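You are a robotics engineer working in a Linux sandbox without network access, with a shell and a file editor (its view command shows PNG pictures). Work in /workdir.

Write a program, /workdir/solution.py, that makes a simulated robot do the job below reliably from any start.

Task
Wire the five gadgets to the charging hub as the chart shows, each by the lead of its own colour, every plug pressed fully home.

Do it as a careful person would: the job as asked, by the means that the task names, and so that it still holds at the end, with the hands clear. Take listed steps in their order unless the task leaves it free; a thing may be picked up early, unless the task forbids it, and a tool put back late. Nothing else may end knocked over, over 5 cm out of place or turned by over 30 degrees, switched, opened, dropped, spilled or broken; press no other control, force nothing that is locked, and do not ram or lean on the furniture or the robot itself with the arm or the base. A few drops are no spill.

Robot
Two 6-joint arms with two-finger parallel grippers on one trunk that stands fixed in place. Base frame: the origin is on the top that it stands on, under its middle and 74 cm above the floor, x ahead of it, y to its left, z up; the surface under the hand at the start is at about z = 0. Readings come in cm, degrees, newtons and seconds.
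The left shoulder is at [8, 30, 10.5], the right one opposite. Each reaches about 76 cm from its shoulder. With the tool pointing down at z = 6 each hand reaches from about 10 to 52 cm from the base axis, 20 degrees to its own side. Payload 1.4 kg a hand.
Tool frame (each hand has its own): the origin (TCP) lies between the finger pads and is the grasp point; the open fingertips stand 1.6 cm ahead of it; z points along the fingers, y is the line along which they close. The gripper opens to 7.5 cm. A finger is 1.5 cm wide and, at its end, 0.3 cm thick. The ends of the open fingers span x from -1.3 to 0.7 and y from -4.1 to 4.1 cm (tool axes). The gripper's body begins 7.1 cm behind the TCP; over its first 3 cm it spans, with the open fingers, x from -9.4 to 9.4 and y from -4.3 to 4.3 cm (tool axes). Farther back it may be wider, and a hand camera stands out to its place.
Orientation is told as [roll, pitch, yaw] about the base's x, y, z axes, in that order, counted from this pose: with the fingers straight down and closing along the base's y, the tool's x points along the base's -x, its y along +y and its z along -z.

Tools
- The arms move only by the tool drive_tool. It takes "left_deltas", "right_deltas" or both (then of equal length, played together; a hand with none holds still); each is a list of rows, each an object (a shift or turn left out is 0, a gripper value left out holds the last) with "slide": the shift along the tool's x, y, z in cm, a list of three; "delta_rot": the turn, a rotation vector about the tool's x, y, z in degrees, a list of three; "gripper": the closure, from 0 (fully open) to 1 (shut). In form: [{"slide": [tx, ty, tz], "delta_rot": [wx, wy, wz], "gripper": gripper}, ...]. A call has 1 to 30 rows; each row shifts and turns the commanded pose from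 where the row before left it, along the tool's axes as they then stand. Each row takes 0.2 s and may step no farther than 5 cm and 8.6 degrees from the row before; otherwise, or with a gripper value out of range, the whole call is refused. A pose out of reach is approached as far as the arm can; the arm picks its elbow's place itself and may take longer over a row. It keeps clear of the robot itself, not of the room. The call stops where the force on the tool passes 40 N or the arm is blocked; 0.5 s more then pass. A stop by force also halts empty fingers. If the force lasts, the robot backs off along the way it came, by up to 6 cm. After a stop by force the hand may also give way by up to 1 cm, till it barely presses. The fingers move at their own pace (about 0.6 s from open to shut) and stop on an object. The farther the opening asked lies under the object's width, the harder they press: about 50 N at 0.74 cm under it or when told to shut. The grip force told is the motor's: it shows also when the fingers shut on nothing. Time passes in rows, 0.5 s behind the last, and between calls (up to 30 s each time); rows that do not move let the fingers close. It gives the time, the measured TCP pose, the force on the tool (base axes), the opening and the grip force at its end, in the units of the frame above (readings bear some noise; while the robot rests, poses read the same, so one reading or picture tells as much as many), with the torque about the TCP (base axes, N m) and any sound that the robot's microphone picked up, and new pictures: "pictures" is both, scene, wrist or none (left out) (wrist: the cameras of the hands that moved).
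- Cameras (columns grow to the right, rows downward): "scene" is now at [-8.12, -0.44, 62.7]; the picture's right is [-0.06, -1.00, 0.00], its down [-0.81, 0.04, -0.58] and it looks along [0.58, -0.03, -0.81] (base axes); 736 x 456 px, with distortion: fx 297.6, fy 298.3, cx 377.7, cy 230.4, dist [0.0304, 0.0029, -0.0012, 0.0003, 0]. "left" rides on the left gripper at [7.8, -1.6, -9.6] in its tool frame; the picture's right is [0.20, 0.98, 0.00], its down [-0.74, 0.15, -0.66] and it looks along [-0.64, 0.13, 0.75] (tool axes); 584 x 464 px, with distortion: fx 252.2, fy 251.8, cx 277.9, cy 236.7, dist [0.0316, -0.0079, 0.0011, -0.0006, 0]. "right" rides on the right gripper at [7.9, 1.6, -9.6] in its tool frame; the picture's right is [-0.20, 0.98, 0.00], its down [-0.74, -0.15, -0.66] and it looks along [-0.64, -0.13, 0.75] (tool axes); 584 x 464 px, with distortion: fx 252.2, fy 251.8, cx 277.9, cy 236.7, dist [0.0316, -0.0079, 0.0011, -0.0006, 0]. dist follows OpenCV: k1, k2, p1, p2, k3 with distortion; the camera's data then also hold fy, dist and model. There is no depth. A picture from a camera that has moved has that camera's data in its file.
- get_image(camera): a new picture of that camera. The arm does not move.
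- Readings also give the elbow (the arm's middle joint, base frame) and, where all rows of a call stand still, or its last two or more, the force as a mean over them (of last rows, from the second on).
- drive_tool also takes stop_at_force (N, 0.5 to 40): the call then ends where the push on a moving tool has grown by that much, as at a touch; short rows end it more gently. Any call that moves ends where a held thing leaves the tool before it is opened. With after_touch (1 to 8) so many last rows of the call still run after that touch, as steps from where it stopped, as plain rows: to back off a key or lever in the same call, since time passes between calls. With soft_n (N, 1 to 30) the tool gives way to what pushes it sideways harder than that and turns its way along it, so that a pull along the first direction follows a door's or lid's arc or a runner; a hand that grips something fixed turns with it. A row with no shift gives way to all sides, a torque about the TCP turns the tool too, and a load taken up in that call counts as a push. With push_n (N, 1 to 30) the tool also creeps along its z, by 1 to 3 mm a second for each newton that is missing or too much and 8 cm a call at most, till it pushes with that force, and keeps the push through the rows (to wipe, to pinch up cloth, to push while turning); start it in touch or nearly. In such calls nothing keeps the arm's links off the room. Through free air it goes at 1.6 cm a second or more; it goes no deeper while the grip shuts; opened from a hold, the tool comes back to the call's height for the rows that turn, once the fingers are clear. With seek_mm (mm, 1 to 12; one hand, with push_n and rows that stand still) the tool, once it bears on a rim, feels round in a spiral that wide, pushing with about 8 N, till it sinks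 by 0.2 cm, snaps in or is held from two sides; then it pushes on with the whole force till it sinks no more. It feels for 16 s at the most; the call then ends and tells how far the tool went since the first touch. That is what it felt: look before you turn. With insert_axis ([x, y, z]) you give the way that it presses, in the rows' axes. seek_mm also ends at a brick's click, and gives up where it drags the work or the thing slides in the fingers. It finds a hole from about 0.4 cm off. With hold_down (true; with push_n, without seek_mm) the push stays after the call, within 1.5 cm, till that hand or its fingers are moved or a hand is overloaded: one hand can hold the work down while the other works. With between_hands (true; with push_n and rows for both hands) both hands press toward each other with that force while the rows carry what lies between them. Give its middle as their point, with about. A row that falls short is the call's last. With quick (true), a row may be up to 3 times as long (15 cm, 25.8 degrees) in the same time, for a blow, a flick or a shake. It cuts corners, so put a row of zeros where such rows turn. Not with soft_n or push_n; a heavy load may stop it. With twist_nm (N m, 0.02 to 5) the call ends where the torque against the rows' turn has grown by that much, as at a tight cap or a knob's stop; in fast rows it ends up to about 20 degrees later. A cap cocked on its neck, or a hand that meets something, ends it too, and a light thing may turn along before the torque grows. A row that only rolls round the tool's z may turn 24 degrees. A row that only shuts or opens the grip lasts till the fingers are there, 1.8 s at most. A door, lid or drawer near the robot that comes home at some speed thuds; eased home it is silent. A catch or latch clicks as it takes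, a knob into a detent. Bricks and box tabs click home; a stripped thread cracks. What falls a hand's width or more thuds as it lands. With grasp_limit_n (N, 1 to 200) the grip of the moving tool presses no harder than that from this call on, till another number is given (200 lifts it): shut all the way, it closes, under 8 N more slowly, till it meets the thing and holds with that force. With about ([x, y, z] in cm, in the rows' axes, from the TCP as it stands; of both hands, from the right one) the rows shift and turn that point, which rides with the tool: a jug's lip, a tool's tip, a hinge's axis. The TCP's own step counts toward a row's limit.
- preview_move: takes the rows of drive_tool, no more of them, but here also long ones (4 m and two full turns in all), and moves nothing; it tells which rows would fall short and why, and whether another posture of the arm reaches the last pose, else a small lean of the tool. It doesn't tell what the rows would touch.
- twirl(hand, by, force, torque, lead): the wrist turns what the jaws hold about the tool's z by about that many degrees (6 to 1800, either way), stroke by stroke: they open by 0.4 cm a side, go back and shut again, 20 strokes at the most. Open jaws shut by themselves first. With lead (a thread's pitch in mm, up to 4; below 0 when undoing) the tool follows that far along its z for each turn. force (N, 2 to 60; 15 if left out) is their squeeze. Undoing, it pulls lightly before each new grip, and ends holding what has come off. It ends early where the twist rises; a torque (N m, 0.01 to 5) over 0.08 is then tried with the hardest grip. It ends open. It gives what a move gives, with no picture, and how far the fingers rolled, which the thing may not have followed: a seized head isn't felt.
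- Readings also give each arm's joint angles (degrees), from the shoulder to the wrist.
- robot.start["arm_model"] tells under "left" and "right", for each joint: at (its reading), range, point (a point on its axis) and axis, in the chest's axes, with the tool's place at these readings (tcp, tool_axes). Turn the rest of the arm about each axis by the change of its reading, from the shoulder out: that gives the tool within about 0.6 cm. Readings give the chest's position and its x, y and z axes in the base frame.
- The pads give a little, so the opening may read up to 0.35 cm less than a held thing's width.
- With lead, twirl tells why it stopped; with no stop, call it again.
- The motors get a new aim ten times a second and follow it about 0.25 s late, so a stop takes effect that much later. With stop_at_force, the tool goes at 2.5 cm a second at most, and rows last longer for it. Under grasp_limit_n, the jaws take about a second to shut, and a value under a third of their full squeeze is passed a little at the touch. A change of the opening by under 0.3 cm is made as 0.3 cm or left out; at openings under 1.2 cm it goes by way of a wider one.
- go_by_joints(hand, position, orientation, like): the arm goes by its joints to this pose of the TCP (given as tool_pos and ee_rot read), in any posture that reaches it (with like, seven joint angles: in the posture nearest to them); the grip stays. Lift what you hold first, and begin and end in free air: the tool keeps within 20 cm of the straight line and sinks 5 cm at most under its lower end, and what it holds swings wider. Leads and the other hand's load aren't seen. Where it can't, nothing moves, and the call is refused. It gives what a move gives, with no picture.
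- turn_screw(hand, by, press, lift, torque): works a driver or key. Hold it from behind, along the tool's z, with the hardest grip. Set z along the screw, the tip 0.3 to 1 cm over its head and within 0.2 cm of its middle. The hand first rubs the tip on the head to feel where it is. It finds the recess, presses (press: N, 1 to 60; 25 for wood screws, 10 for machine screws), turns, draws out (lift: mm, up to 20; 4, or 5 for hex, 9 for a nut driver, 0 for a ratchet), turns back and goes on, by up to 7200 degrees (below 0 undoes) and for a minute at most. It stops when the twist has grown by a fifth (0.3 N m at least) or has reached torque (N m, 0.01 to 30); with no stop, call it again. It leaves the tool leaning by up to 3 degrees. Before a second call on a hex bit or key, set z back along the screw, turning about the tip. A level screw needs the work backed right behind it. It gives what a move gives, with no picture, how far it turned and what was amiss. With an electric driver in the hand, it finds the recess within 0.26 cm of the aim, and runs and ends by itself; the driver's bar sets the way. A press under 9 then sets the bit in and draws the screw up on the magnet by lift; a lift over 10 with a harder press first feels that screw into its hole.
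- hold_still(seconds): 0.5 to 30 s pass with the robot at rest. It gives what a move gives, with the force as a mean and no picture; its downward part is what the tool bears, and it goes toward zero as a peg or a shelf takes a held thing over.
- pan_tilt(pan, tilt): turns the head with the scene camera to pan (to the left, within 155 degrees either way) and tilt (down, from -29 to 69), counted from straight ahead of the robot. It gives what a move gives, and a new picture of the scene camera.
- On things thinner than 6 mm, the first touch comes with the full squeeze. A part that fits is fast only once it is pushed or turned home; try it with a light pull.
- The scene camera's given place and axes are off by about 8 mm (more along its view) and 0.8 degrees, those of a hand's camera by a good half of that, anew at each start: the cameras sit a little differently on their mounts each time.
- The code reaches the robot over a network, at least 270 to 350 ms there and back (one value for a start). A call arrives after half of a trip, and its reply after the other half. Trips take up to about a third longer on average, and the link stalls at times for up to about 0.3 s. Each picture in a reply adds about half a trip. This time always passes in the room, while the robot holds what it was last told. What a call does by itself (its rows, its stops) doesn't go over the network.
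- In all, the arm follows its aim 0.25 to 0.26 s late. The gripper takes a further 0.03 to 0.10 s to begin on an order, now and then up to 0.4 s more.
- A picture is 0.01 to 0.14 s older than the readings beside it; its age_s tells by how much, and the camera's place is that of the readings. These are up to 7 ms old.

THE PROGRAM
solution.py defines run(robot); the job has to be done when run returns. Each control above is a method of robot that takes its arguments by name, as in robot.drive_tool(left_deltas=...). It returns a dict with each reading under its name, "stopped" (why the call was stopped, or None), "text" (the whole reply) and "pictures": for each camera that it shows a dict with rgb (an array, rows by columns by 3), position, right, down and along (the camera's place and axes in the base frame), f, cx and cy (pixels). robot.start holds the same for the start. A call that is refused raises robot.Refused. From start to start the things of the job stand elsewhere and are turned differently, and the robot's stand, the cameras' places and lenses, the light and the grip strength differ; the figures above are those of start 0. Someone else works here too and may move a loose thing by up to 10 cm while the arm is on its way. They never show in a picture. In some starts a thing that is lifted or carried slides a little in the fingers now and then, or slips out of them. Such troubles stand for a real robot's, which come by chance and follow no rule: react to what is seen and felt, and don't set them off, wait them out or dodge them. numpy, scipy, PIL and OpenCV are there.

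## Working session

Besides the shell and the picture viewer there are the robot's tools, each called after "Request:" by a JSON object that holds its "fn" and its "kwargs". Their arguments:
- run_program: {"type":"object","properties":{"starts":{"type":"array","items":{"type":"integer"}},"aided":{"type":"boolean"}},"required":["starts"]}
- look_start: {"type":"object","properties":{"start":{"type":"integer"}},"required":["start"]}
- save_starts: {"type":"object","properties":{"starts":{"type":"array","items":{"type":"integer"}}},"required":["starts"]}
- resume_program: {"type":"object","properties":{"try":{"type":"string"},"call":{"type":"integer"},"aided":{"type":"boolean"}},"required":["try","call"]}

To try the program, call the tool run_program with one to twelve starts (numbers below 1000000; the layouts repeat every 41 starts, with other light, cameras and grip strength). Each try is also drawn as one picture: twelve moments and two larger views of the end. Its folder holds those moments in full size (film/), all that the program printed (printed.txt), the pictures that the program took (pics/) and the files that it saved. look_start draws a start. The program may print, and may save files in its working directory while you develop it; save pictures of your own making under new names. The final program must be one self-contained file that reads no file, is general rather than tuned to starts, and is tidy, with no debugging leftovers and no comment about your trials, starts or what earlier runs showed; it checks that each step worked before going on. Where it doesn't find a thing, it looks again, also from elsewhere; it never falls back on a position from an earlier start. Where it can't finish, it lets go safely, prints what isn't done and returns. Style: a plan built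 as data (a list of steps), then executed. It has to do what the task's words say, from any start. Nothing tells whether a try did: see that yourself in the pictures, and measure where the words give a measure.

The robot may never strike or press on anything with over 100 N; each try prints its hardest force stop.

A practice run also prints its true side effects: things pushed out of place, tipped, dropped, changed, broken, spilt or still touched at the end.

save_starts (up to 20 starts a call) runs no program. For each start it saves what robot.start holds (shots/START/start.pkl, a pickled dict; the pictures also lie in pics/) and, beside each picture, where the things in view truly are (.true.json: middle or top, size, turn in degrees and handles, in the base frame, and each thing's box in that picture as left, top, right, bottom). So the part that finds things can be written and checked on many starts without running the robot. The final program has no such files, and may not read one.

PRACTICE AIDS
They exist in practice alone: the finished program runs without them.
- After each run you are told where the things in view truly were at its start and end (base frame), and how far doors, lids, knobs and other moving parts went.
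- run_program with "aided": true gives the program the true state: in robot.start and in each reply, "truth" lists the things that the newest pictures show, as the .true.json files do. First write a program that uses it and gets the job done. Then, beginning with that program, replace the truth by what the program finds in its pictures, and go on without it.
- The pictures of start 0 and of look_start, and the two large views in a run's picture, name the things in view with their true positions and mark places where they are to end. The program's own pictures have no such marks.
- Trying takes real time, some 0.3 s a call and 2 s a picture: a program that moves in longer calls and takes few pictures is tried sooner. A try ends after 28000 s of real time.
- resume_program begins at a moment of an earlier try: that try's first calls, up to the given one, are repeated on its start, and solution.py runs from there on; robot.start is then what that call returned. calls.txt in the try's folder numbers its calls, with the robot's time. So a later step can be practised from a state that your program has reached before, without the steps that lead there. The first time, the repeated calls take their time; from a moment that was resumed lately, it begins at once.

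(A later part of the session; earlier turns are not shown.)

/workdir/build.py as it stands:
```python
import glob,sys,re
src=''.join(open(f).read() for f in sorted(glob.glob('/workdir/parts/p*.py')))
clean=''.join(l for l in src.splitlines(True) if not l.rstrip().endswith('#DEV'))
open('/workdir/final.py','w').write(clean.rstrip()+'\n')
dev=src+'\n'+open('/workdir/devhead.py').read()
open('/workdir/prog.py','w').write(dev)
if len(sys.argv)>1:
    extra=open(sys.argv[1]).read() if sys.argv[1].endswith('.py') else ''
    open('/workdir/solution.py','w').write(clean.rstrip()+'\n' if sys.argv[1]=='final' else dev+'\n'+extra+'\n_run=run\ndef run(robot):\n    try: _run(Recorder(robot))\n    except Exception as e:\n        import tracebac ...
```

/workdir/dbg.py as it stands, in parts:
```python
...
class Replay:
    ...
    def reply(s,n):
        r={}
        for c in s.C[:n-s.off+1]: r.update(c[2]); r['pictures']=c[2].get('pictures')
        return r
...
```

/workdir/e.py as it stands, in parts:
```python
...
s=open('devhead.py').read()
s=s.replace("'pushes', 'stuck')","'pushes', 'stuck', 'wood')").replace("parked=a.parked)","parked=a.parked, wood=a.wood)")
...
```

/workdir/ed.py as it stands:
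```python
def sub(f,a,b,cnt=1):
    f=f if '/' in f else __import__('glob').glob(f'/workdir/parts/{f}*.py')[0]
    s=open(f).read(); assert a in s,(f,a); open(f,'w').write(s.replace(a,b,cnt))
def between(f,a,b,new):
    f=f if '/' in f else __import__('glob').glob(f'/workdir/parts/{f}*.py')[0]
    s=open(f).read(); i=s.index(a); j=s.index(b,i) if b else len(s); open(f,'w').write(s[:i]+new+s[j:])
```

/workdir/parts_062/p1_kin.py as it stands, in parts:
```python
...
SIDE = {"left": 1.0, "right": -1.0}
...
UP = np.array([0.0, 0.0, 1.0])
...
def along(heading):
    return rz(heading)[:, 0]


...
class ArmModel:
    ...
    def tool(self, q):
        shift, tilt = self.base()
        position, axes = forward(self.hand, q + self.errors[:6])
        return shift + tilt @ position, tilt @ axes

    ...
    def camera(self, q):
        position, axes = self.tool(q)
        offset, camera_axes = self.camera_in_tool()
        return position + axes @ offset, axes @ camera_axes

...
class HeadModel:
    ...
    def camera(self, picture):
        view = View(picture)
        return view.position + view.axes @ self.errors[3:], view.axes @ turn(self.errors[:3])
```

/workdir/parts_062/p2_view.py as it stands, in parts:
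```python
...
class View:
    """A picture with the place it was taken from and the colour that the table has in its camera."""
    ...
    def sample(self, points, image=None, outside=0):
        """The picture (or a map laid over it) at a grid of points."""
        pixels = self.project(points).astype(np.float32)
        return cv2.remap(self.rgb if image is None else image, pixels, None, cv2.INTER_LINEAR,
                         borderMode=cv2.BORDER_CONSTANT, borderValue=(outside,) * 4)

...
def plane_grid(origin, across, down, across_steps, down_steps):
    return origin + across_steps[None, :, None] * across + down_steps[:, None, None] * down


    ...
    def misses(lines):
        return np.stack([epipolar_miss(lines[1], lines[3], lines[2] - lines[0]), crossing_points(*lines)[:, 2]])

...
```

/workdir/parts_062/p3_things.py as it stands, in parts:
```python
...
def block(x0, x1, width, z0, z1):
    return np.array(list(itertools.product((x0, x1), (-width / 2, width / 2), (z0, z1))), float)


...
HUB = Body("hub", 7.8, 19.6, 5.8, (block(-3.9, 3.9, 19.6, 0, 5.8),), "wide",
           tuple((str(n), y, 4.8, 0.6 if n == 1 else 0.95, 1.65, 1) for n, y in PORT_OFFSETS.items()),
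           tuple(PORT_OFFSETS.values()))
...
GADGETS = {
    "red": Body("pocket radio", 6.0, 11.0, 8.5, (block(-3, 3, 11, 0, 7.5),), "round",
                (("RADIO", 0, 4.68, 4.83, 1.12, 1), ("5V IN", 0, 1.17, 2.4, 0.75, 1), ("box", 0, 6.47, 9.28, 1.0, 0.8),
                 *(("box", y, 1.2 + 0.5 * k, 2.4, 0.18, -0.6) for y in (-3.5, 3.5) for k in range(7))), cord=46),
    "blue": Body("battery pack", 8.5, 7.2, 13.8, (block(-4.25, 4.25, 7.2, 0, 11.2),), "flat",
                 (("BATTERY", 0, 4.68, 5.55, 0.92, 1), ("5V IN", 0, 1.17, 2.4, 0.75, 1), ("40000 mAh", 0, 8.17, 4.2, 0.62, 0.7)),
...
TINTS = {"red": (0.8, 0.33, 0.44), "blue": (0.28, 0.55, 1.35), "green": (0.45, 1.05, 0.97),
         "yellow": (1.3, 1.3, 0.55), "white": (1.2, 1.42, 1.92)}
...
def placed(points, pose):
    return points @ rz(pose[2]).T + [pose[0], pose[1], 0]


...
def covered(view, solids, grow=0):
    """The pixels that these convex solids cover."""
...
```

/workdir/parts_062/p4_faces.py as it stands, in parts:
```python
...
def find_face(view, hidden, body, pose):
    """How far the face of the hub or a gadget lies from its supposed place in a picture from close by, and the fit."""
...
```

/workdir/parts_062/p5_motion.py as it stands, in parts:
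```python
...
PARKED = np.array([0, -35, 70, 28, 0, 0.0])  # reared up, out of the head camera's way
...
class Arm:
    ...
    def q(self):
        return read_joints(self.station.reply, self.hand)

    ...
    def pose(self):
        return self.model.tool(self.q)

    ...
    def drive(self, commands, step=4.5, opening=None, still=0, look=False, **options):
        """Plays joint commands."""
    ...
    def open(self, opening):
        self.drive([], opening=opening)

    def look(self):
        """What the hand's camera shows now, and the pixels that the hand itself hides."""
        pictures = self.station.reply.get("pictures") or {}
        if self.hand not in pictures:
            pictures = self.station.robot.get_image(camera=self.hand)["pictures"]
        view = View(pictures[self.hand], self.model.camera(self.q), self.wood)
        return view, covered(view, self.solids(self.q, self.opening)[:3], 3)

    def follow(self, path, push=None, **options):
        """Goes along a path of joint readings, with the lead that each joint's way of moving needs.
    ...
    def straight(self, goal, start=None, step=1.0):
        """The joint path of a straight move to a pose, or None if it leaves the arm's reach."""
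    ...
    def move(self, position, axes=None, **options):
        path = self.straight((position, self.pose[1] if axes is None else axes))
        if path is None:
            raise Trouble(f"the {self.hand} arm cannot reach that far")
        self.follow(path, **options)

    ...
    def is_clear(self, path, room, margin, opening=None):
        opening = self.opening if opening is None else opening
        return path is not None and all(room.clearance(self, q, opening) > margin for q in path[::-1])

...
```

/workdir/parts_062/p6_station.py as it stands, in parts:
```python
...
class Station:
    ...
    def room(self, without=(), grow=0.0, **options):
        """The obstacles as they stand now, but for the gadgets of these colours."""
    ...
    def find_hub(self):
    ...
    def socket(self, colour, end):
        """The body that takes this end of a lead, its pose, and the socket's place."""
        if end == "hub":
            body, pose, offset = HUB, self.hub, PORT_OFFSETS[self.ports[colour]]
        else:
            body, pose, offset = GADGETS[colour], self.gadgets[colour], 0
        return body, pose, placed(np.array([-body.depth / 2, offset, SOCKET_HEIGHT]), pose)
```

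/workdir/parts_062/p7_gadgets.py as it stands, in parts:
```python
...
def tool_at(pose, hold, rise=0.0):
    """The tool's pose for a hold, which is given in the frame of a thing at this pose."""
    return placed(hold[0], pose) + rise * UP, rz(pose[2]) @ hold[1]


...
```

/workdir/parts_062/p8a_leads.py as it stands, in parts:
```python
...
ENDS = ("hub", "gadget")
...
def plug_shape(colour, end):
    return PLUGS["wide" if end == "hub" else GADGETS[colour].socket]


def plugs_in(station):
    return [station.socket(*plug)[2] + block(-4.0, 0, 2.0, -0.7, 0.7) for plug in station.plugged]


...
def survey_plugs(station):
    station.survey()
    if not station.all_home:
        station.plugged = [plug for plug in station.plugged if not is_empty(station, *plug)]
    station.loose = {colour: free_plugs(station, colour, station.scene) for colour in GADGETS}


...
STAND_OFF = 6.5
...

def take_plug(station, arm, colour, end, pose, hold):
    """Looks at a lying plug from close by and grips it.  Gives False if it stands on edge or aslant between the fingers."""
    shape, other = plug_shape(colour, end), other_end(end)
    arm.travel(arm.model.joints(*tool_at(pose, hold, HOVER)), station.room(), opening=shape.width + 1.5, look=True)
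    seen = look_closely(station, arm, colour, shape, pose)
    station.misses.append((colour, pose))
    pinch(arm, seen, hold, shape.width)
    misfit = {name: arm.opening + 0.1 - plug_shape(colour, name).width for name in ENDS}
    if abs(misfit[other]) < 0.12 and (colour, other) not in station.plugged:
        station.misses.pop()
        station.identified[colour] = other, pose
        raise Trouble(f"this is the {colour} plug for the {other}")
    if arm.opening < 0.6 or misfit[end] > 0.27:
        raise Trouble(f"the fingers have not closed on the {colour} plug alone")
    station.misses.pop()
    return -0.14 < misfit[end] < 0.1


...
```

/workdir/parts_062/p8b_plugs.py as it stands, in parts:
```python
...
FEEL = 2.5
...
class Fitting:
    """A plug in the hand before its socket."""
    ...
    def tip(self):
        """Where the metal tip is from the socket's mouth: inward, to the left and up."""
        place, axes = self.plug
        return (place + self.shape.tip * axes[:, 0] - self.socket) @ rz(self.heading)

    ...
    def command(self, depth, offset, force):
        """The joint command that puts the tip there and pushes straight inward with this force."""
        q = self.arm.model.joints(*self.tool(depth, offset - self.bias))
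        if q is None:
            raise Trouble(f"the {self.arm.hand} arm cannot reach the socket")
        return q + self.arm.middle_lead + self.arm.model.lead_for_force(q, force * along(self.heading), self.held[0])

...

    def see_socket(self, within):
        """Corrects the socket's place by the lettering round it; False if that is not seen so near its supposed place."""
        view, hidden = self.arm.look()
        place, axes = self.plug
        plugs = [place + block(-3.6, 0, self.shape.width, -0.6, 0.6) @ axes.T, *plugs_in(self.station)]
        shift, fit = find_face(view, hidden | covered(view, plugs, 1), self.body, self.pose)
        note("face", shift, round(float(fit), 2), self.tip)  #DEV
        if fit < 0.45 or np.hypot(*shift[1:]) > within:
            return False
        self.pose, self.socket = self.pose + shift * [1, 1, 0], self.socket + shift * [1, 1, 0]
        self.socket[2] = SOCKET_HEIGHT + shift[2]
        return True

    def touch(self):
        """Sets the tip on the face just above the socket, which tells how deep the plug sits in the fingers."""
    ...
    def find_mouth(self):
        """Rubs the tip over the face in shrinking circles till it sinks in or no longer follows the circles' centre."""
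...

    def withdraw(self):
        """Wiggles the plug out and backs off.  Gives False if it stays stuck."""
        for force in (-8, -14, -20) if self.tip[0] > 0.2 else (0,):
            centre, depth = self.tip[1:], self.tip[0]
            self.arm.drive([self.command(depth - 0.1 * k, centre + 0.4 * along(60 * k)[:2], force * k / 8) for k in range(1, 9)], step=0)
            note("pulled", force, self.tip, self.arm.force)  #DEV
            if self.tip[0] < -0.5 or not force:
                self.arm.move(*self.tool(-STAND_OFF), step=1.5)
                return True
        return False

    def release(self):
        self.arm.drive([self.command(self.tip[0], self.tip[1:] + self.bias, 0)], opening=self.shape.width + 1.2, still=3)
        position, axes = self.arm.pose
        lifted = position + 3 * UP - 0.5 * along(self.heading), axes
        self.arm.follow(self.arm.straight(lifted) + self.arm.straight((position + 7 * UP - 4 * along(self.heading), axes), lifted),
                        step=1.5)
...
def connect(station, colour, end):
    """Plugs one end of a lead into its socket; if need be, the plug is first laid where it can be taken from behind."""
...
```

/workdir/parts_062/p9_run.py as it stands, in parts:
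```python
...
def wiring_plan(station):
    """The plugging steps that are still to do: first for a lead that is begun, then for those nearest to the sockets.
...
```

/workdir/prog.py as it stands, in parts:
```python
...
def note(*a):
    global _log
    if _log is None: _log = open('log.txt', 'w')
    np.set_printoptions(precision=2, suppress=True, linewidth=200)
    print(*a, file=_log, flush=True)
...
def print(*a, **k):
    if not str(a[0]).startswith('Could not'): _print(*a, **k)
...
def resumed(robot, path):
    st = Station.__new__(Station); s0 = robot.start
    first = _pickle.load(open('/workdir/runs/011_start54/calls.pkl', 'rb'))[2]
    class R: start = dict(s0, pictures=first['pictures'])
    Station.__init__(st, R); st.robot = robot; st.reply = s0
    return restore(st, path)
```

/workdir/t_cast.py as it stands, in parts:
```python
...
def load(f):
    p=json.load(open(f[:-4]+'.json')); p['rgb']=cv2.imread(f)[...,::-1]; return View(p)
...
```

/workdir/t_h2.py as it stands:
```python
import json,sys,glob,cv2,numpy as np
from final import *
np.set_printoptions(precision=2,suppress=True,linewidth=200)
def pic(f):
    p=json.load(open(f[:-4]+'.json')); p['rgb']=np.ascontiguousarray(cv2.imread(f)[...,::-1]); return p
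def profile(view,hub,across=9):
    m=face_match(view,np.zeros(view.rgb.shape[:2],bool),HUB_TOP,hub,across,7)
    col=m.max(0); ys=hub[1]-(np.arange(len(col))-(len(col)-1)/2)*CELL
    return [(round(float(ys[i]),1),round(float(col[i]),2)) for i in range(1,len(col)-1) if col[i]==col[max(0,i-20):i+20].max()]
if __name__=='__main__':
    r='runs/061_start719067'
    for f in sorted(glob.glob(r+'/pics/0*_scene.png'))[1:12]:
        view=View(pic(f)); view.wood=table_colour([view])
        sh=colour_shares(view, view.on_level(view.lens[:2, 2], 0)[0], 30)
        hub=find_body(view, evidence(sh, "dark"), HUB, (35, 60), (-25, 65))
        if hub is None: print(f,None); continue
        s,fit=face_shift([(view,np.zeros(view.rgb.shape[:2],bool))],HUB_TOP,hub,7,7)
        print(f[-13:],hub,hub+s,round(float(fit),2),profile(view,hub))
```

```bash
cd /workdir && python3 - <<'E'
from ed import *
sub('p8a','''def take_plug(station, arm, colour, end, pose, hold):
''','''def is_hooked(station, shape, pose):
    """Whether a cord runs across the front of a plug, so that the plug would lift it and carry it into the socket."""
    view, _, shares = station.scene
    sides = plane_grid(placed(0.5 * UP, pose), along(pose[2]), along(pose[2] + 90),
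                       np.arange(-2, shape.tip + 1.8, 0.1), np.array([-1.5, 1.5]))
    return any(view.sample(sides, shares[name + " cord"]).max(1).min() > 0.5 for name in TINTS)


def take_plug(station, arm, colour, end, pose, hold):
''')
sub('p8a','''    station.misses.pop()
    return -0.14 < misfit[end] < 0.1
''','''    station.misses.pop()
    if is_hooked(station, shape, seen):
        backward = arm.straight(tool_at(seen - 3.5 * along(seen[2]), hold, 0.6))
        note("hooked", colour, end)  #DEV
        if arm.is_clear(backward, station.room(floor=-5), 0):
            arm.follow(backward, step=1.0)
    return -0.14 < misfit[end] < 0.1
''')
sub('p8b','''    def see_socket(self, within):
        """Corrects the socket's place by the lettering round it; False if that is not seen so near its supposed place."""
        view, hidden = self.arm.look()
        place, axes = self.plug
        plugs = [place + block(-3.6, 0, self.shape.width, -0.6, 0.6) @ axes.T, *plugs_in(self.station)]
        shift, fit = find_face(view, hidden | covered(view, plugs, 1), self.body, self.pose)
''','''    def see_face(self, pose):
        view, hidden = self.arm.look()
        place, axes = self.plug
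        plugs = [place + block(-3.6, 0, self.shape.width, -0.6, 0.6) @ axes.T, *plugs_in(self.station)]
        return find_face(view, hidden | covered(view, plugs, 1), self.body, pose)

    def see_socket(self, within):
        """Corrects the socket's place by the lettering round it; False if that is not seen so near its supposed place."""
        shift, fit = self.see_face(self.pose)
''')
sub('p8b','''    def withdraw(self):
        """Wiggles the plug out and backs off.  Gives False if it stays stuck."""
        for force in (-8, -14, -20) if self.tip[0] > 0.2 else (0,):
''','''    def drags_gadget(self, entered):
        """Backs off a little and looks whether the gadget, which the tip had entered so far, comes along."""
        self.arm.move(*self.tool(-3, entered[1:]), step=1.0, look=True)
        shift, fit = self.see_face(self.pose + (self.tip[0] - entered[0]) * along(self.heading))
        note("riding", shift, fit, self.tip, entered)  #DEV
        return fit > 0.45 and abs(shift @ along(self.heading)) < 0.8

    def withdraw(self):
        """Wiggles the plug out and backs off.  Gives False if it stays stuck; a gadget that has come along is put back."""
        entered = self.tip
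        for force in (-8, -14, -20) if entered[0] > 0.2 else (0,):
''')
sub('p8b','''            if self.tip[0] < -0.5 or not force:
                self.arm.move(*self.tool(-STAND_OFF), step=1.5)
                return True
        return False
''','''            if self.tip[0] < -0.5 or not force:
                break
        else:
            return False
        if force and self.body is not HUB and self.drags_gadget(entered):
            self.arm.move(*self.tool(entered[0], entered[1:]), push=(2 * FEEL * along(self.heading), self.held[0]), step=0.7)
            return False
        self.arm.move(*self.tool(-STAND_OFF), step=1.5)
        return True
''')
E
python3 build.py final && python3 t_unused.py && cat > t_h8.py <<'E'
import pickle,re,time,os
from t_h2 import *
r='runs/064_start776262'; s=pickle.load(open('shots/776262/start.pkl','rb'))
class R: start=s; Refused=Exception
st=Station(R); st.reply=dict(s)
for a in st.arms:
    a.parked=True; q=PARKED; g=SIDE[a.hand]; st.reply[a.hand+'_joint angles']=[-g*q[0],q[1],0,q[2],q[3],90-g*q[4],-g*q[5]]
p=pic(f'{r}/pics/172_scene.png'); st.head_view=lambda *a:View(p,st.head.camera(p),st.wood); st.find_hub()
st.ports=dict(blue=1,yellow=2,red=3,green=4,white=5)
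for n,done in ((172,[]),(221,['green']),(357,['green','blue','white']),(470,['green','blue','white','red'])):
    p=pic(f'{r}/pics/{n}_scene.png'); st.plugged=[(c,e) for c in done for e in ENDS]; st.snaps=10
    survey_plugs(st)
    print(n,[(c,e,int(is_hooked(st,plug_shape(c,e),q))) for c in GADGETS for e,q in st.loose[c].items()])
E
python3 t_h8.py; cat > x.py <<'E'
def run(robot):
    station = resumed(robot, '/workdir/runs/056_start437/state85.pkl')
    survey_plugs(station); step=wiring_plan(station)[0]; globals()['is_hooked']=lambda *a: True
    release, seat = Fitting.release, Fitting.seat
    def seat2(s):
        s.arm.drive([s.command(s.tip[0]+0.1, s.tip[1:], 5)], step=0.5, still=2)
        print('shallow', s.tip, s.withdraw(), s.tip); s.touch(); s.find_mouth(); seat(s)
    def release2(s):
        print('seated', s.snapped, s.tip, s.withdraw(), s.tip); release(s)
    Fitting.seat, Fitting.release = seat2, release2
    print(step.title, station.gadgets)
    connect(station, *step.arguments); survey_plugs(station); print(station.gadgets, station.snaps, station.pops)
E
python3 build.py x.py && python3 -c "import prog"
```

```text
unused def run
unused attrs set()
longest 145
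172 [('red', 'hub', 0), ('red', 'gadget', 0), ('blue', 'hub', 1), ('blue', 'gadget', 0), ('white', 'hub', 0), ('white', 'gadget', 0), ('yellow', 'hub', 0), ('yellow', 'gadget', 0), ('green', 'hub', 0), ('green', 'gadget', 0)]
221 [('red', 'hub', 0), ('red', 'gadget', 0), ('blue', 'hub', 1), ('blue', 'gadget', 0), ('white', 'hub', 0), ('white', 'gadget', 0), ('yellow', 'hub', 0), ('yellow', 'gadget', 1)]
357 [('red', 'hub', 0), ('red', 'gadget', 0), ('yellow', 'hub', 1), ('yellow', 'gadget', 0)]
470 [('yellow', 'hub', 1), ('yellow', 'gadget', 0)]
```

Request:
{"fn": "resume_program", "kwargs": {"try": "056_start437", "call": 85}}

```text
start 437: the program ran to its end; ended at 339 s after 40 calls; force stops 0; side effects: none; picture: runs/066_start437/film.png
truly, at the start (base frame, cm): red lead middle [31.8, 32.4, 0.2]; red wide plug middle [32.7, 42.1, 0.5], turned 32.0 degrees; red small plug middle [36.5, 44.5, 0.6], turned 32.0 degrees; blue lead middle [30.2, 16.8, 0.2]; blue wide plug middle [30.9, 26.9, 0.5], turned -17.0 degrees; blue small plug middle [35.1, 25.5, 0.5], turned -17.0 degrees; white lead middle [35.8, -1.8, 0.2]; white wide plug middle [33.6, 8.1, 0.5], turned 0.0 degrees; white small plug middle [38.0, 8.0, 0.5], turned 0.0 degrees; yellow lead middle [24.3, -31.2, 0.4]; yellow wide plug middle [18.7, -18.3, 0.5], turned 15.0 degrees; yellow small plug middle [23.0, -17.2, 0.6], turned 14.0 degrees; green lead middle [28.1, -24.6, 0.3]; green wide plug middle [31.4, -10.1, 0.5], turned -21.0 degrees; green small plug middle [35.5, -11.6, 0.5], turned -21.0 degrees; pocket radio middle [44.1, 33.7, 4.3], turned -99.0 degrees
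truly, at the end (base frame, cm): red lead middle [31.8, 32.4, 0.2]; red wide plug middle [32.7, 42.1, 0.5], turned 32.0 degrees; red small plug middle [36.5, 44.5, 0.6], turned 32.0 degrees; blue lead middle [30.2, 16.8, 0.2]; blue wide plug middle [30.9, 26.9, 0.5], turned -17.0 degrees; blue small plug middle [35.1, 25.5, 0.5], turned -17.0 degrees; white lead middle [17.4, -3.4, 0.2]; white wide plug middle [25.8, 3.2, 0.5], turned -62.0 degrees; white small plug middle [26.8, -2.0, 0.5], turned -64.0 degrees; yellow lead middle [21.4, -31.5, 0.4]; yellow wide plug middle [18.7, -18.2, 0.5], turned 13.0 degrees; yellow small plug middle [22.9, -17.2, 0.6], turned 8.0 degrees; green lead middle [22.6, -29.3, 0.6]; green wide plug middle [31.2, -10.5, 0.5], turned -21.0 degrees; green small plug middle [34.3, -33.9, 2.8], turned -89.0 degrees
plug the green lead into the mosquito trap {'red': array([48.46, 33.65,  0.07]), 'blue': array([47.1 , 21.19, -0.41]), 'white': array([ 48.2 , -11.32,   1.03]), 'yellow': array([ 47.42, -22.48,   0.85]), 'green': array([ 47.02, -33.75,   0.82])}
shallow [ 0.22 -0.12  0.25] True [-6.35 -0.09  0.23]
seated True [ 0.72 -0.01  0.18] True [-6.38  0.05  0.15]
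{'red': array([48.46, 33.64, -0.02]), 'blue': array([47.1 , 21.23,  0.15]), 'white': array([ 48.2 , -11.32,   1.08]), 'yellow': array([ 47.41, -22.48,   0.83]), 'green': array([ 40.15, -33.77,   1.15])} 1 0
```

```bash
cd /workdir && ls parts && wc -l parts/* && grep -n riding runs/066_start437/*.txt | head; diff -r parts parts_062
```

```text
p0_head.py
p1_kin.py
p2_view.py
p3_things.py
p4_faces.py
p5_motion.py
p6_station.py
p7_gadgets.py
p8a_leads.py
p8b_plugs.py
p9_run.py
    23 parts/p0_head.py
   177 parts/p1_kin.py
   185 parts/p2_view.py
   406 parts/p3_things.py
   122 parts/p4_faces.py
   299 parts/p5_motion.py
   180 parts/p6_station.py
   269 parts/p7_gadgets.py
   718 parts/p8a_leads.py
   317 parts/p8b_plugs.py
    76 parts/p9_run.py
  2772 total
runs/066_start437/log.txt:79:riding [-0.13  0.09 -0.12] 0.32837573 [-2.74 -0.01  0.19] [ 0.22 -0.12  0.25]
runs/066_start437/log.txt:110:riding [-0.29  0.08 -0.06] 0.2653422 [-2.8  -0.    0.26] [ 0.72 -0.01  0.18]
diff -r parts/p8a_leads.py parts_062/p8a_leads.py
315,322d314
< def is_hooked(station, shape, pose):
<     """Whether a cord runs across the front of a plug, so that the plug would lift it and carry it into the socket."""
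<     view, _, shares = station.scene
<     sides = plane_grid(placed(0.5 * UP, pose), along(pose[2]), along(pose[2] + 90),
<                        np.arange(-2, shape.tip + 1.8, 0.1), np.array([-1.5, 1.5]))
<     return any(view.sample(sides, shares[name + " cord"]).max(1).min() > 0.5 for name in TINTS)
< 
< 
338,342d329
<     if is_hooked(station, shape, seen):
<         backward = arm.straight(tool_at(seen - 3.5 * along(seen[2]), hold, 0.6))
<         note("hooked", colour, end)  #DEV
<         if arm.is_clear(backward, station.room(floor=-5), 0):
<             arm.follow(backward, step=1.0)
diff -r parts/p8b_plugs.py parts_062/p8b_plugs.py
76c76,77
<     def see_face(self, pose):
---
>     def see_socket(self, within):
>         """Corrects the socket's place by the lettering round it; False if that is not seen so near its supposed place."""
80,84c81
<         return find_face(view, hidden | covered(view, plugs, 1), self.body, pose)
< 
<     def see_socket(self, within):
<         """Corrects the socket's place by the lettering round it; False if that is not seen so near its supposed place."""
<         shift, fit = self.see_face(self.pose)
---
>         shift, fit = find_face(view, hidden | covered(view, plugs, 1), self.body, self.pose)
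166,172d162
<     def drags_gadget(self, entered):
<         """Backs off a little and looks whether the gadget, which the tip had entered so far, comes along."""
<         self.arm.move(*self.tool(-3, entered[1:]), step=1.0, look=True)
<         shift, fit = self.see_face(self.pose + (self.tip[0] - entered[0]) * along(self.heading))
<         note("riding", shift, fit, self.tip, entered)  #DEV
<         return fit > 0.45 and abs(shift @ along(self.heading)) < 0.8
< 
174,176c164,165
<         """Wiggles the plug out and backs off.  Gives False if it stays stuck; a gadget that has come along is put back."""
<         entered = self.tip
<         for force in (-8, -14, -20) if entered[0] > 0.2 else (0,):
---
>         """Wiggles the plug out and backs off.  Gives False if it stays stuck."""
>         for force in (-8, -14, -20) if self.tip[0] > 0.2 else (0,):
181,188c170,172
<                 break
<         else:
<             return False
<         if force and self.body is not HUB and self.drags_gadget(entered):
<             self.arm.move(*self.tool(entered[0], entered[1:]), push=(2 * FEEL * along(self.heading), self.held[0]), step=0.7)
<             return False
<         self.arm.move(*self.tool(-STAND_OFF), step=1.5)
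<         return True
---
>                 self.arm.move(*self.tool(-STAND_OFF), step=1.5)
>                 return True
>         return False
```

```bash
cd /workdir && cat x.py t_h8.py; ls runs/066_start437 runs/066_start437/pics
```

```text
def run(robot):
    station = resumed(robot, '/workdir/runs/056_start437/state85.pkl')
    survey_plugs(station); step=wiring_plan(station)[0]; globals()['is_hooked']=lambda *a: True
    release, seat = Fitting.release, Fitting.seat
    def seat2(s):
        s.arm.drive([s.command(s.tip[0]+0.1, s.tip[1:], 5)], step=0.5, still=2)
        print('shallow', s.tip, s.withdraw(), s.tip); s.touch(); s.find_mouth(); seat(s)
    def release2(s):
        print('seated', s.snapped, s.tip, s.withdraw(), s.tip); release(s)
    Fitting.seat, Fitting.release = seat2, release2
    print(step.title, station.gadgets)
    connect(station, *step.arguments); survey_plugs(station); print(station.gadgets, station.snaps, station.pops)
import pickle,re,time,os
from t_h2 import *
r='runs/064_start776262'; s=pickle.load(open('shots/776262/start.pkl','rb'))
class R: start=s; Refused=Exception
st=Station(R); st.reply=dict(s)
for a in st.arms:
    a.parked=True; q=PARKED; g=SIDE[a.hand]; st.reply[a.hand+'_joint angles']=[-g*q[0],q[1],0,q[2],q[3],90-g*q[4],-g*q[5]]
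p=pic(f'{r}/pics/172_scene.png'); st.head_view=lambda *a:View(p,st.head.camera(p),st.wood); st.find_hub()
st.ports=dict(blue=1,yellow=2,red=3,green=4,white=5)
for n,done in ((172,[]),(221,['green']),(357,['green','blue','white']),(470,['green','blue','white','red'])):
    p=pic(f'{r}/pics/{n}_scene.png'); st.plugged=[(c,e) for c in done for e in ENDS]; st.snaps=10
    survey_plugs(st)
    print(n,[(c,e,int(is_hooked(st,plug_shape(c,e),q))) for c in GADGETS for e,q in st.loose[c].items()])
runs/066_start437:
calls.pkl
calls.txt
film
film.png
log.txt
pics
printed.txt
solution.py
state124.pkl
state85.pkl
state86.pkl

runs/066_start437/pics:
115_scene.json
115_scene.png
116_scene.json
116_scene.png
118_right.json
118_right.png
127_right.json
127_right.png
129_right.json
129_right.png
130_right.json
130_right.png
133_right.json
133_right.png
139_right.json
139_right.png
142_right.json
142_right.png
145_right.json
145_right.png
152_right.json
152_right.png
160_scene.json
160_scene.png
```

```bash
cd /workdir && sed -n 1,317p parts/p8b_plugs.py
```

```text
# ---------------------------------------------------------------- plugging in

FIRM_TILT = 55  # a flatter hand presses harder for the same load on the wrist
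FEEL = 2.5
WRIST_LAG = 27.0  # the robot takes an arm for blocked when a joint lags much more than this
SEARCH = ((0, 0), (0, 0), (0, -0.3), (0, 0.3), (0.3, 0), (-0.3, 0), (0, -0.6), (0, 0.6), (0, 0))


class Fitting:
    """A plug in the hand before its socket."""

    def __init__(self, station, arm, colour, end, tilt):
        self.station, self.arm, self.colour = station, arm, colour
        self.shape = plug_shape(colour, end)
        self.body, self.pose, self.socket = station.socket(colour, end)
        self.heading = self.pose[2]
        self.held = held_as_planned(self.shape, tilt)
        self.bias = np.zeros(2)  # by how much the tip comes to rest beside its aim
        self.snaps_before = station.snaps

    @property
    def plug(self):
        position, axes = self.arm.pose
        return position + axes @ self.held[0], axes @ self.held[1]

    @property
    def tip(self):
        """Where the metal tip is from the socket's mouth: inward, to the left and up."""
        place, axes = self.plug
        return (place + self.shape.tip * axes[:, 0] - self.socket) @ rz(self.heading)

    @property
    def snapped(self):
        return self.station.snaps > self.snaps_before

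    @property
    def gives_way(self):
        """Whether the tip has gone deeper than the socket is, so that the gadget must be sliding."""
        return self.tip[0] > self.shape.tip + 1.2

    @property
    def lookout(self):
        return self.tool(self.shape.tip - STAND_OFF, (0, LOOK_RISE))

    def tool(self, depth, offset=(0, 0)):
        return facing(self.socket, self.heading, self.held, self.shape.tip - depth, *offset)

    def command(self, depth, offset, force):
        """The joint command that puts the tip there and pushes straight inward with this force."""
        q = self.arm.model.joints(*self.tool(depth, offset - self.bias))
        if q is None:
            raise Trouble(f"the {self.arm.hand} arm cannot reach the socket")
        return q + self.arm.middle_lead + self.arm.model.lead_for_force(q, force * along(self.heading), self.held[0])

    def check_grip(self):
        if abs(self.arm.opening + 0.1 - self.shape.width) > 0.25:
            raise Trouble(f"the {self.colour} plug has slipped")

    def allow_for_droop(self, droop):
        """Takes it that the tip hangs so much lower than the handle's rear, as far as a flatter hand can make up for it."""
        place, axes = self.held
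        pitch = np.clip(np.degrees(droop / (self.shape.length + self.shape.tip)), 0, max(FIRM_TILT - tilt_of(axes.T), 0))
        self.held = place + self.shape.length * axes @ (ry(pitch)[:, 0] - along(0)), axes @ ry(pitch)

    def see_plug(self):
        """Finds the handle's rear between the fingers.  If it is high, the cord had lifted it while the nose lay on the table."""
        self.check_grip()
        view, _ = self.arm.look()
        shift, fit = find_held(view, colour_shares(view, self.socket - [10, 0, 0], 12), self.colour, self.shape, self.plug)
        if fit > 0.35:
            self.held = self.held[0] + self.held[1][:, 1:] @ shift, self.held[1]
            self.allow_for_droop(shift[1] - 0.3)

    def see_face(self, pose):
        view, hidden = self.arm.look()
        place, axes = self.plug
        plugs = [place + block(-3.6, 0, self.shape.width, -0.6, 0.6) @ axes.T, *plugs_in(self.station)]
        return find_face(view, hidden | covered(view, plugs, 1), self.body, pose)

    def see_socket(self, within):
        """Corrects the socket's place by the lettering round it; False if that is not seen so near its supposed place."""
        shift, fit = self.see_face(self.pose)
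        note("face", shift, round(float(fit), 2), self.tip)  #DEV
        if fit < 0.45 or np.hypot(*shift[1:]) > within:
            return False
        self.pose, self.socket = self.pose + shift * [1, 1, 0], self.socket + shift * [1, 1, 0]
        self.socket[2] = SOCKET_HEIGHT + shift[2]
        return True

    def touch(self):
        """Sets the tip on the face just above the socket, which tells how deep the plug sits in the fingers."""
        self.arm.move(*self.tool(-1.5), step=1.5, look=True)
        self.see_socket(0.5)
        self.arm.move(*self.tool(-0.4, (0, 0.45)), step=0.8)
        self.arm.drive([self.command(0, np.array([0, 0.45]), FEEL)], step=0.5)
        for _ in range(3):
            if self.arm.exerted(along(self.heading), self.held[0]) > 0.6 * FEEL:
                break
            self.arm.drive([self.command(self.tip[0] + 0.2, np.array([0, 0.45]), FEEL)], step=0.5)
        self.arm.drive([self.command(self.tip[0], np.array([0, 0.55]), FEEL)], step=0.5, look=True)
        self.see_socket(0.4)
        note("touch", self.tip, self.arm.force)  #DEV
        if abs(self.tip[0]) > 1.3:
            raise Trouble(f"the {self.colour} plug does not meet the {self.body.name} where it should")
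        self.held = self.held[0] - self.tip[0] * self.held[1][:, 0], self.held[1]

    def find_mouth(self):
        """Rubs the tip over the face in shrinking circles till it sinks in or no longer follows the circles' centre."""
        last_aim, last_tip = np.zeros(2), np.full(2, np.inf)
        for centre in np.array(SEARCH, float):
            circles = [centre + radius * along(60 * k)[:2] for k, radius in enumerate(np.linspace(0.9, 0.25, 24))]
            self.arm.drive([self.command(0, offset, FEEL) for offset in (*circles, centre)], step=0)
            note("spiral", centre, self.bias, self.tip, self.arm.force)  #DEV
            caught = distance(centre - self.bias, last_aim) > 0.25 and distance(self.tip[1:], last_tip) < 0.08
            if self.tip[0] > 0.1 or caught:
                return
            last_aim, last_tip = centre - self.bias, self.tip[1:]
            self.bias += 0.8 * (self.tip[1:] - centre)

    def straighten(self, leeway):
        """A tip that enters the mouth only with the handle held high droops: the hand turns about it till the plug is level."""
        if self.tip[2] > leeway + 0.15:
            self.allow_for_droop(self.tip[2] - leeway)
            self.arm.drive([self.command(self.tip[0], self.tip[1:], FEEL)], step=0.6)
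            note("straightened", tilt_of(self.held[1].T), self.tip)  #DEV

    def press(self):
        """Presses harder and harder, with a wiggle against jamming, till the plug snaps home."""
        per_newton = abs(self.arm.model.lead_for_force(self.arm.q, along(self.heading), self.held[0])).max()
        hardest = min((WRIST_LAG - 1) / per_newton, 28)
        centre, last = 0.5 * self.tip[1:], FEEL
        for force in (11, 17, hardest, hardest):
            depth = self.tip[0] + 0.02 * (force - last) + 0.1
            self.arm.drive([self.command(depth, centre + 0.5 * along(60 * k)[:2], min(last + 1.5 * k, force))
                            for k in range(12)] + [self.command(depth, centre, force)], step=0)
            note("press", round(force, 1), self.tip, self.arm.force, self.snapped)  #DEV
            last = force
            if self.snapped or self.gives_way:
                break
        self.arm.drive([self.command(self.tip[0] - 0.025 * last, centre, FEEL)], step=2.0)
        note("eased", self.tip, self.arm.force)  #DEV

    def regrip(self, tilt):
        """Takes a plug that sticks in its socket anew, with more of the fingers on it."""
        depth, offset = self.tip[0], self.tip[1:]
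        self.arm.drive([self.command(depth, offset + self.bias, 0)], opening=self.shape.width + 0.8, still=2)
        axes = aim(0, tilt)
        self.held = (np.array([1.75, 0, 0.9]) + axes @ FINGER_HEEL) @ axes, axes.T
        self.arm.settle(*self.tool(depth, offset), within=0.12, step=1.0)
        self.arm.shut()
        self.check_grip()

    def seat(self):
        """Presses the plug home.  One that sticks is taken anew: steeply if it has to be levelled, else with a flatter hand."""
        self.straighten(0.2)
        self.press()
        for _ in range(2):
            if self.snapped or self.gives_way or self.tip[0] < 0.2:
                break
            self.regrip(PLUG_TILT if self.tip[2] > 0.25 else FIRM_TILT)
            self.straighten(-0.15)
            self.press()

    def drags_gadget(self, entered):
        """Backs off a little and looks whether the gadget, which the tip had entered so far, comes along."""
        self.arm.move(*self.tool(-3, entered[1:]), step=1.0, look=True)
        shift, fit = self.see_face(self.pose + (self.tip[0] - entered[0]) * along(self.heading))
        note("riding", shift, fit, self.tip, entered)  #DEV
        return fit > 0.45 and abs(shift @ along(self.heading)) < 0.8

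    def withdraw(self):
        """Wiggles the plug out and backs off.  Gives False if it stays stuck; a gadget that has come along is put back."""
        entered = self.tip
        for force in (-8, -14, -20) if entered[0] > 0.2 else (0,):
            centre, depth = self.tip[1:], self.tip[0]
            self.arm.drive([self.command(depth - 0.1 * k, centre + 0.4 * along(60 * k)[:2], force * k / 8) for k in range(1, 9)], step=0)
            note("pulled", force, self.tip, self.arm.force)  #DEV
            if self.tip[0] < -0.5 or not force:
                break
        else:
            return False
        if force and self.body is not HUB and self.drags_gadget(entered):
            self.arm.move(*self.tool(entered[0], entered[1:]), push=(2 * FEEL * along(self.heading), self.held[0]), step=0.7)
            return False
        self.arm.move(*self.tool(-STAND_OFF), step=1.5)
        return True

    def release(self):
        self.arm.drive([self.command(self.tip[0], self.tip[1:] + self.bias, 0)], opening=self.shape.width + 1.2, still=3)
        position, axes = self.arm.pose
        lifted = position + 3 * UP - 0.5 * along(self.heading), axes
        self.arm.follow(self.arm.straight(lifted) + self.arm.straight((position + 7 * UP - 4 * along(self.heading), axes), lifted),
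                        step=1.5)


def insert(station, arm, colour, end):
    fitting = Fitting(station, arm, colour, end, tilt_of(arm.pose[1]))
    carry_plug(station, arm, fitting.lookout)
    if not fitting.see_socket(1.4):
        raise Trouble(f"the {fitting.body.name} is no longer where it was")
    arm.move(*viewpoint(arm, fitting.socket, fitting.heading, fitting.held), step=2.0, look=True)
    fitting.see_plug()
    with contextlib.suppress(Trouble):
        fitting.touch()
        fitting.find_mouth()
        fitting.seat()
    if not fitting.snapped:
        if fitting.withdraw():
            raise Trouble(f"the {colour} plug does not go into the {fitting.body.name}")
        station.stuck.append((colour, end))
    station.plugged.append((colour, end))
    fitting.release()


def press_again(station, arm, colour, end):
    """Takes a plug in its socket once more and presses it.  If it is not there, it has to be plugged in anew."""
    fitting = Fitting(station, arm, colour, end, PLUG_TILT)
    arm.travel(arm.model.joints(*fitting.lookout), station.room(), opening=fitting.shape.width + 1.2, look=True)
    if not fitting.see_socket(1.4):
        raise Trouble(f"the {fitting.body.name} is no longer where it was")
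    for rise in (2.5, -0.3):
        arm.settle(*fitting.tool(fitting.shape.tip - 0.4, (0, rise)), within=0.12, step=1.5)
    if fitting.tip[2] > 0.5:
        raise Trouble("something holds the hand up")
    fitting.held = fitting.held[0] + 0.3 * fitting.held[1][:, 2], fitting.held[1]
    arm.shut()
    note("AGAIN", colour, end, arm.opening)  #DEV
    if arm.opening < 0.8:
        station.plugged.remove((colour, end))
    else:
        with contextlib.suppress(Trouble):
            fitting.press()
    fitting.release()


def make_handy(station, colour, end, pose):
    """Shifts a plug toward where it can be taken from behind, by the gentlest means at hand.  Gives False if there is none."""
    return (relay(station, colour, end, pose, (0, 9, -9))
            or abs(pose[2]) > 100 and relay(station, colour, end, pose, (0, 9, -9), part_way=True)
            or tug(station, colour, end) or relay(station, colour, end, pose, (17, -17)))


def make_ready(station, colour, end):
    """Looks round and, if this socket is out of place or out of reach, stands its gadget or all of them against the rail."""
    survey_plugs(station)
    for colours in ([colour], GADGETS):
        slot = slots(station)[colour]
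        moved = astray(station, {colour: slot}) and not stands_at(station, colour, slot, 1.5 if end == "gadget" else 12)
        if moved or not arms_for_socket(station, colour, end):
            with contextlib.suppress(Trouble):
                stand_gadgets(station, colours)
            station.let_go()
            survey_plugs(station)


def connect(station, colour, end):
    """Plugs one end of a lead into its socket; if need be, the plug is first laid where it can be taken from behind."""
    lay_outs = 0 if is_begun(station, colour) or is_arched(station, colour) else 2
    for _ in range(6):
        make_ready(station, colour, end)
        pose, arms = station.loose[colour].get(end), arms_for_socket(station, colour, end)
        if not arms:
            raise Trouble(f"no arm gets at the {end}'s socket for the {colour} lead")
        arms = [arm for arm in arms if pose is not None and can_take(arm, pose, plug_hold(), station.room(floor=-5), 4)]
        blocked = pose is None or was_missed(station, colour, pose) or lies_under(station, colour, end, pose)
        handy = arms and not blocked  #DEV
        if pose is not None and lay_outs: note("STATE", colour, pose, bool(handy), round(float(crowding(station, colour, pose, BY_HANDLE, 2.0)), 2), would_kink(station, colour, end, pose), is_crossed(station, colour), station.loose[colour].get(other_end(end)))  #DEV
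        if lay_outs and lay_out(station, colour, end, disorder(station, colour, end, arms and not blocked)):
            lay_outs -= 1
            continue
        if blocked and tug(station, colour, end) or pose is not None and not arms and make_handy(station, colour, end, pose):
            continue
        if not arms:
            raise Trouble(f"no hand can get at the {colour} plug for the {end}")
        note("TAKE", colour, end, pose, arms[0].hand)  #DEV
        if take_plug(station, arms[0], colour, end, pose, plug_hold()):
            return insert(station, arms[0], colour, end)
        station.on_top = None
        station.on_edge.append((colour, pose))
        plan = plan_relay(station, colour, end, pose, [(arms[0], plug_hold())], stretch=True)
        if lay_outs or not plan:
            station.misses.append((colour, pose))
            station.let_go()
        else:
            note("STRETCH", plan[3])  #DEV
            station.on_edge.append((colour, plan[-1]))
            lay_down(station, colour, end, *plan)
    raise Trouble(f"the {colour} plug does not lie as it should")


def stand_unplugged(station):
    stand_gadgets(station, [colour for colour in GADGETS if (colour, "gadget") not in set(station.plugged) - set(station.stuck)])


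def connect_arched(station):
    """Plugs in the leads that arch over a gadget as they lie.  Once it is down, the arch would roll the plug onto its edge."""
    for colour in GADGETS:
        if not is_begun(station, colour) and is_arched(station, colour):
            stand_gadgets(station, [colour])
            connect(station, colour, "gadget")


def check_plugs(station):
    """Feels for the plugs whose sockets look empty and, while a snap is missing, for the others: first for those that stuck."""
    survey_plugs(station)
    for plug in sorted(station.plugged[::-1], key=lambda plug: plug not in station.stuck):
        for arm in arms_for_socket(station, *plug)[:1 + (plug in station.stuck)]:
            if plug in station.plugged and (is_empty(station, *plug) or not station.all_home):
                try:
                    press_again(station, arm, *plug)
                except Trouble:
                    station.let_go()
                survey_plugs(station)
    if not station.all_home:
        raise Trouble("a plug has not been heard to snap home")
```

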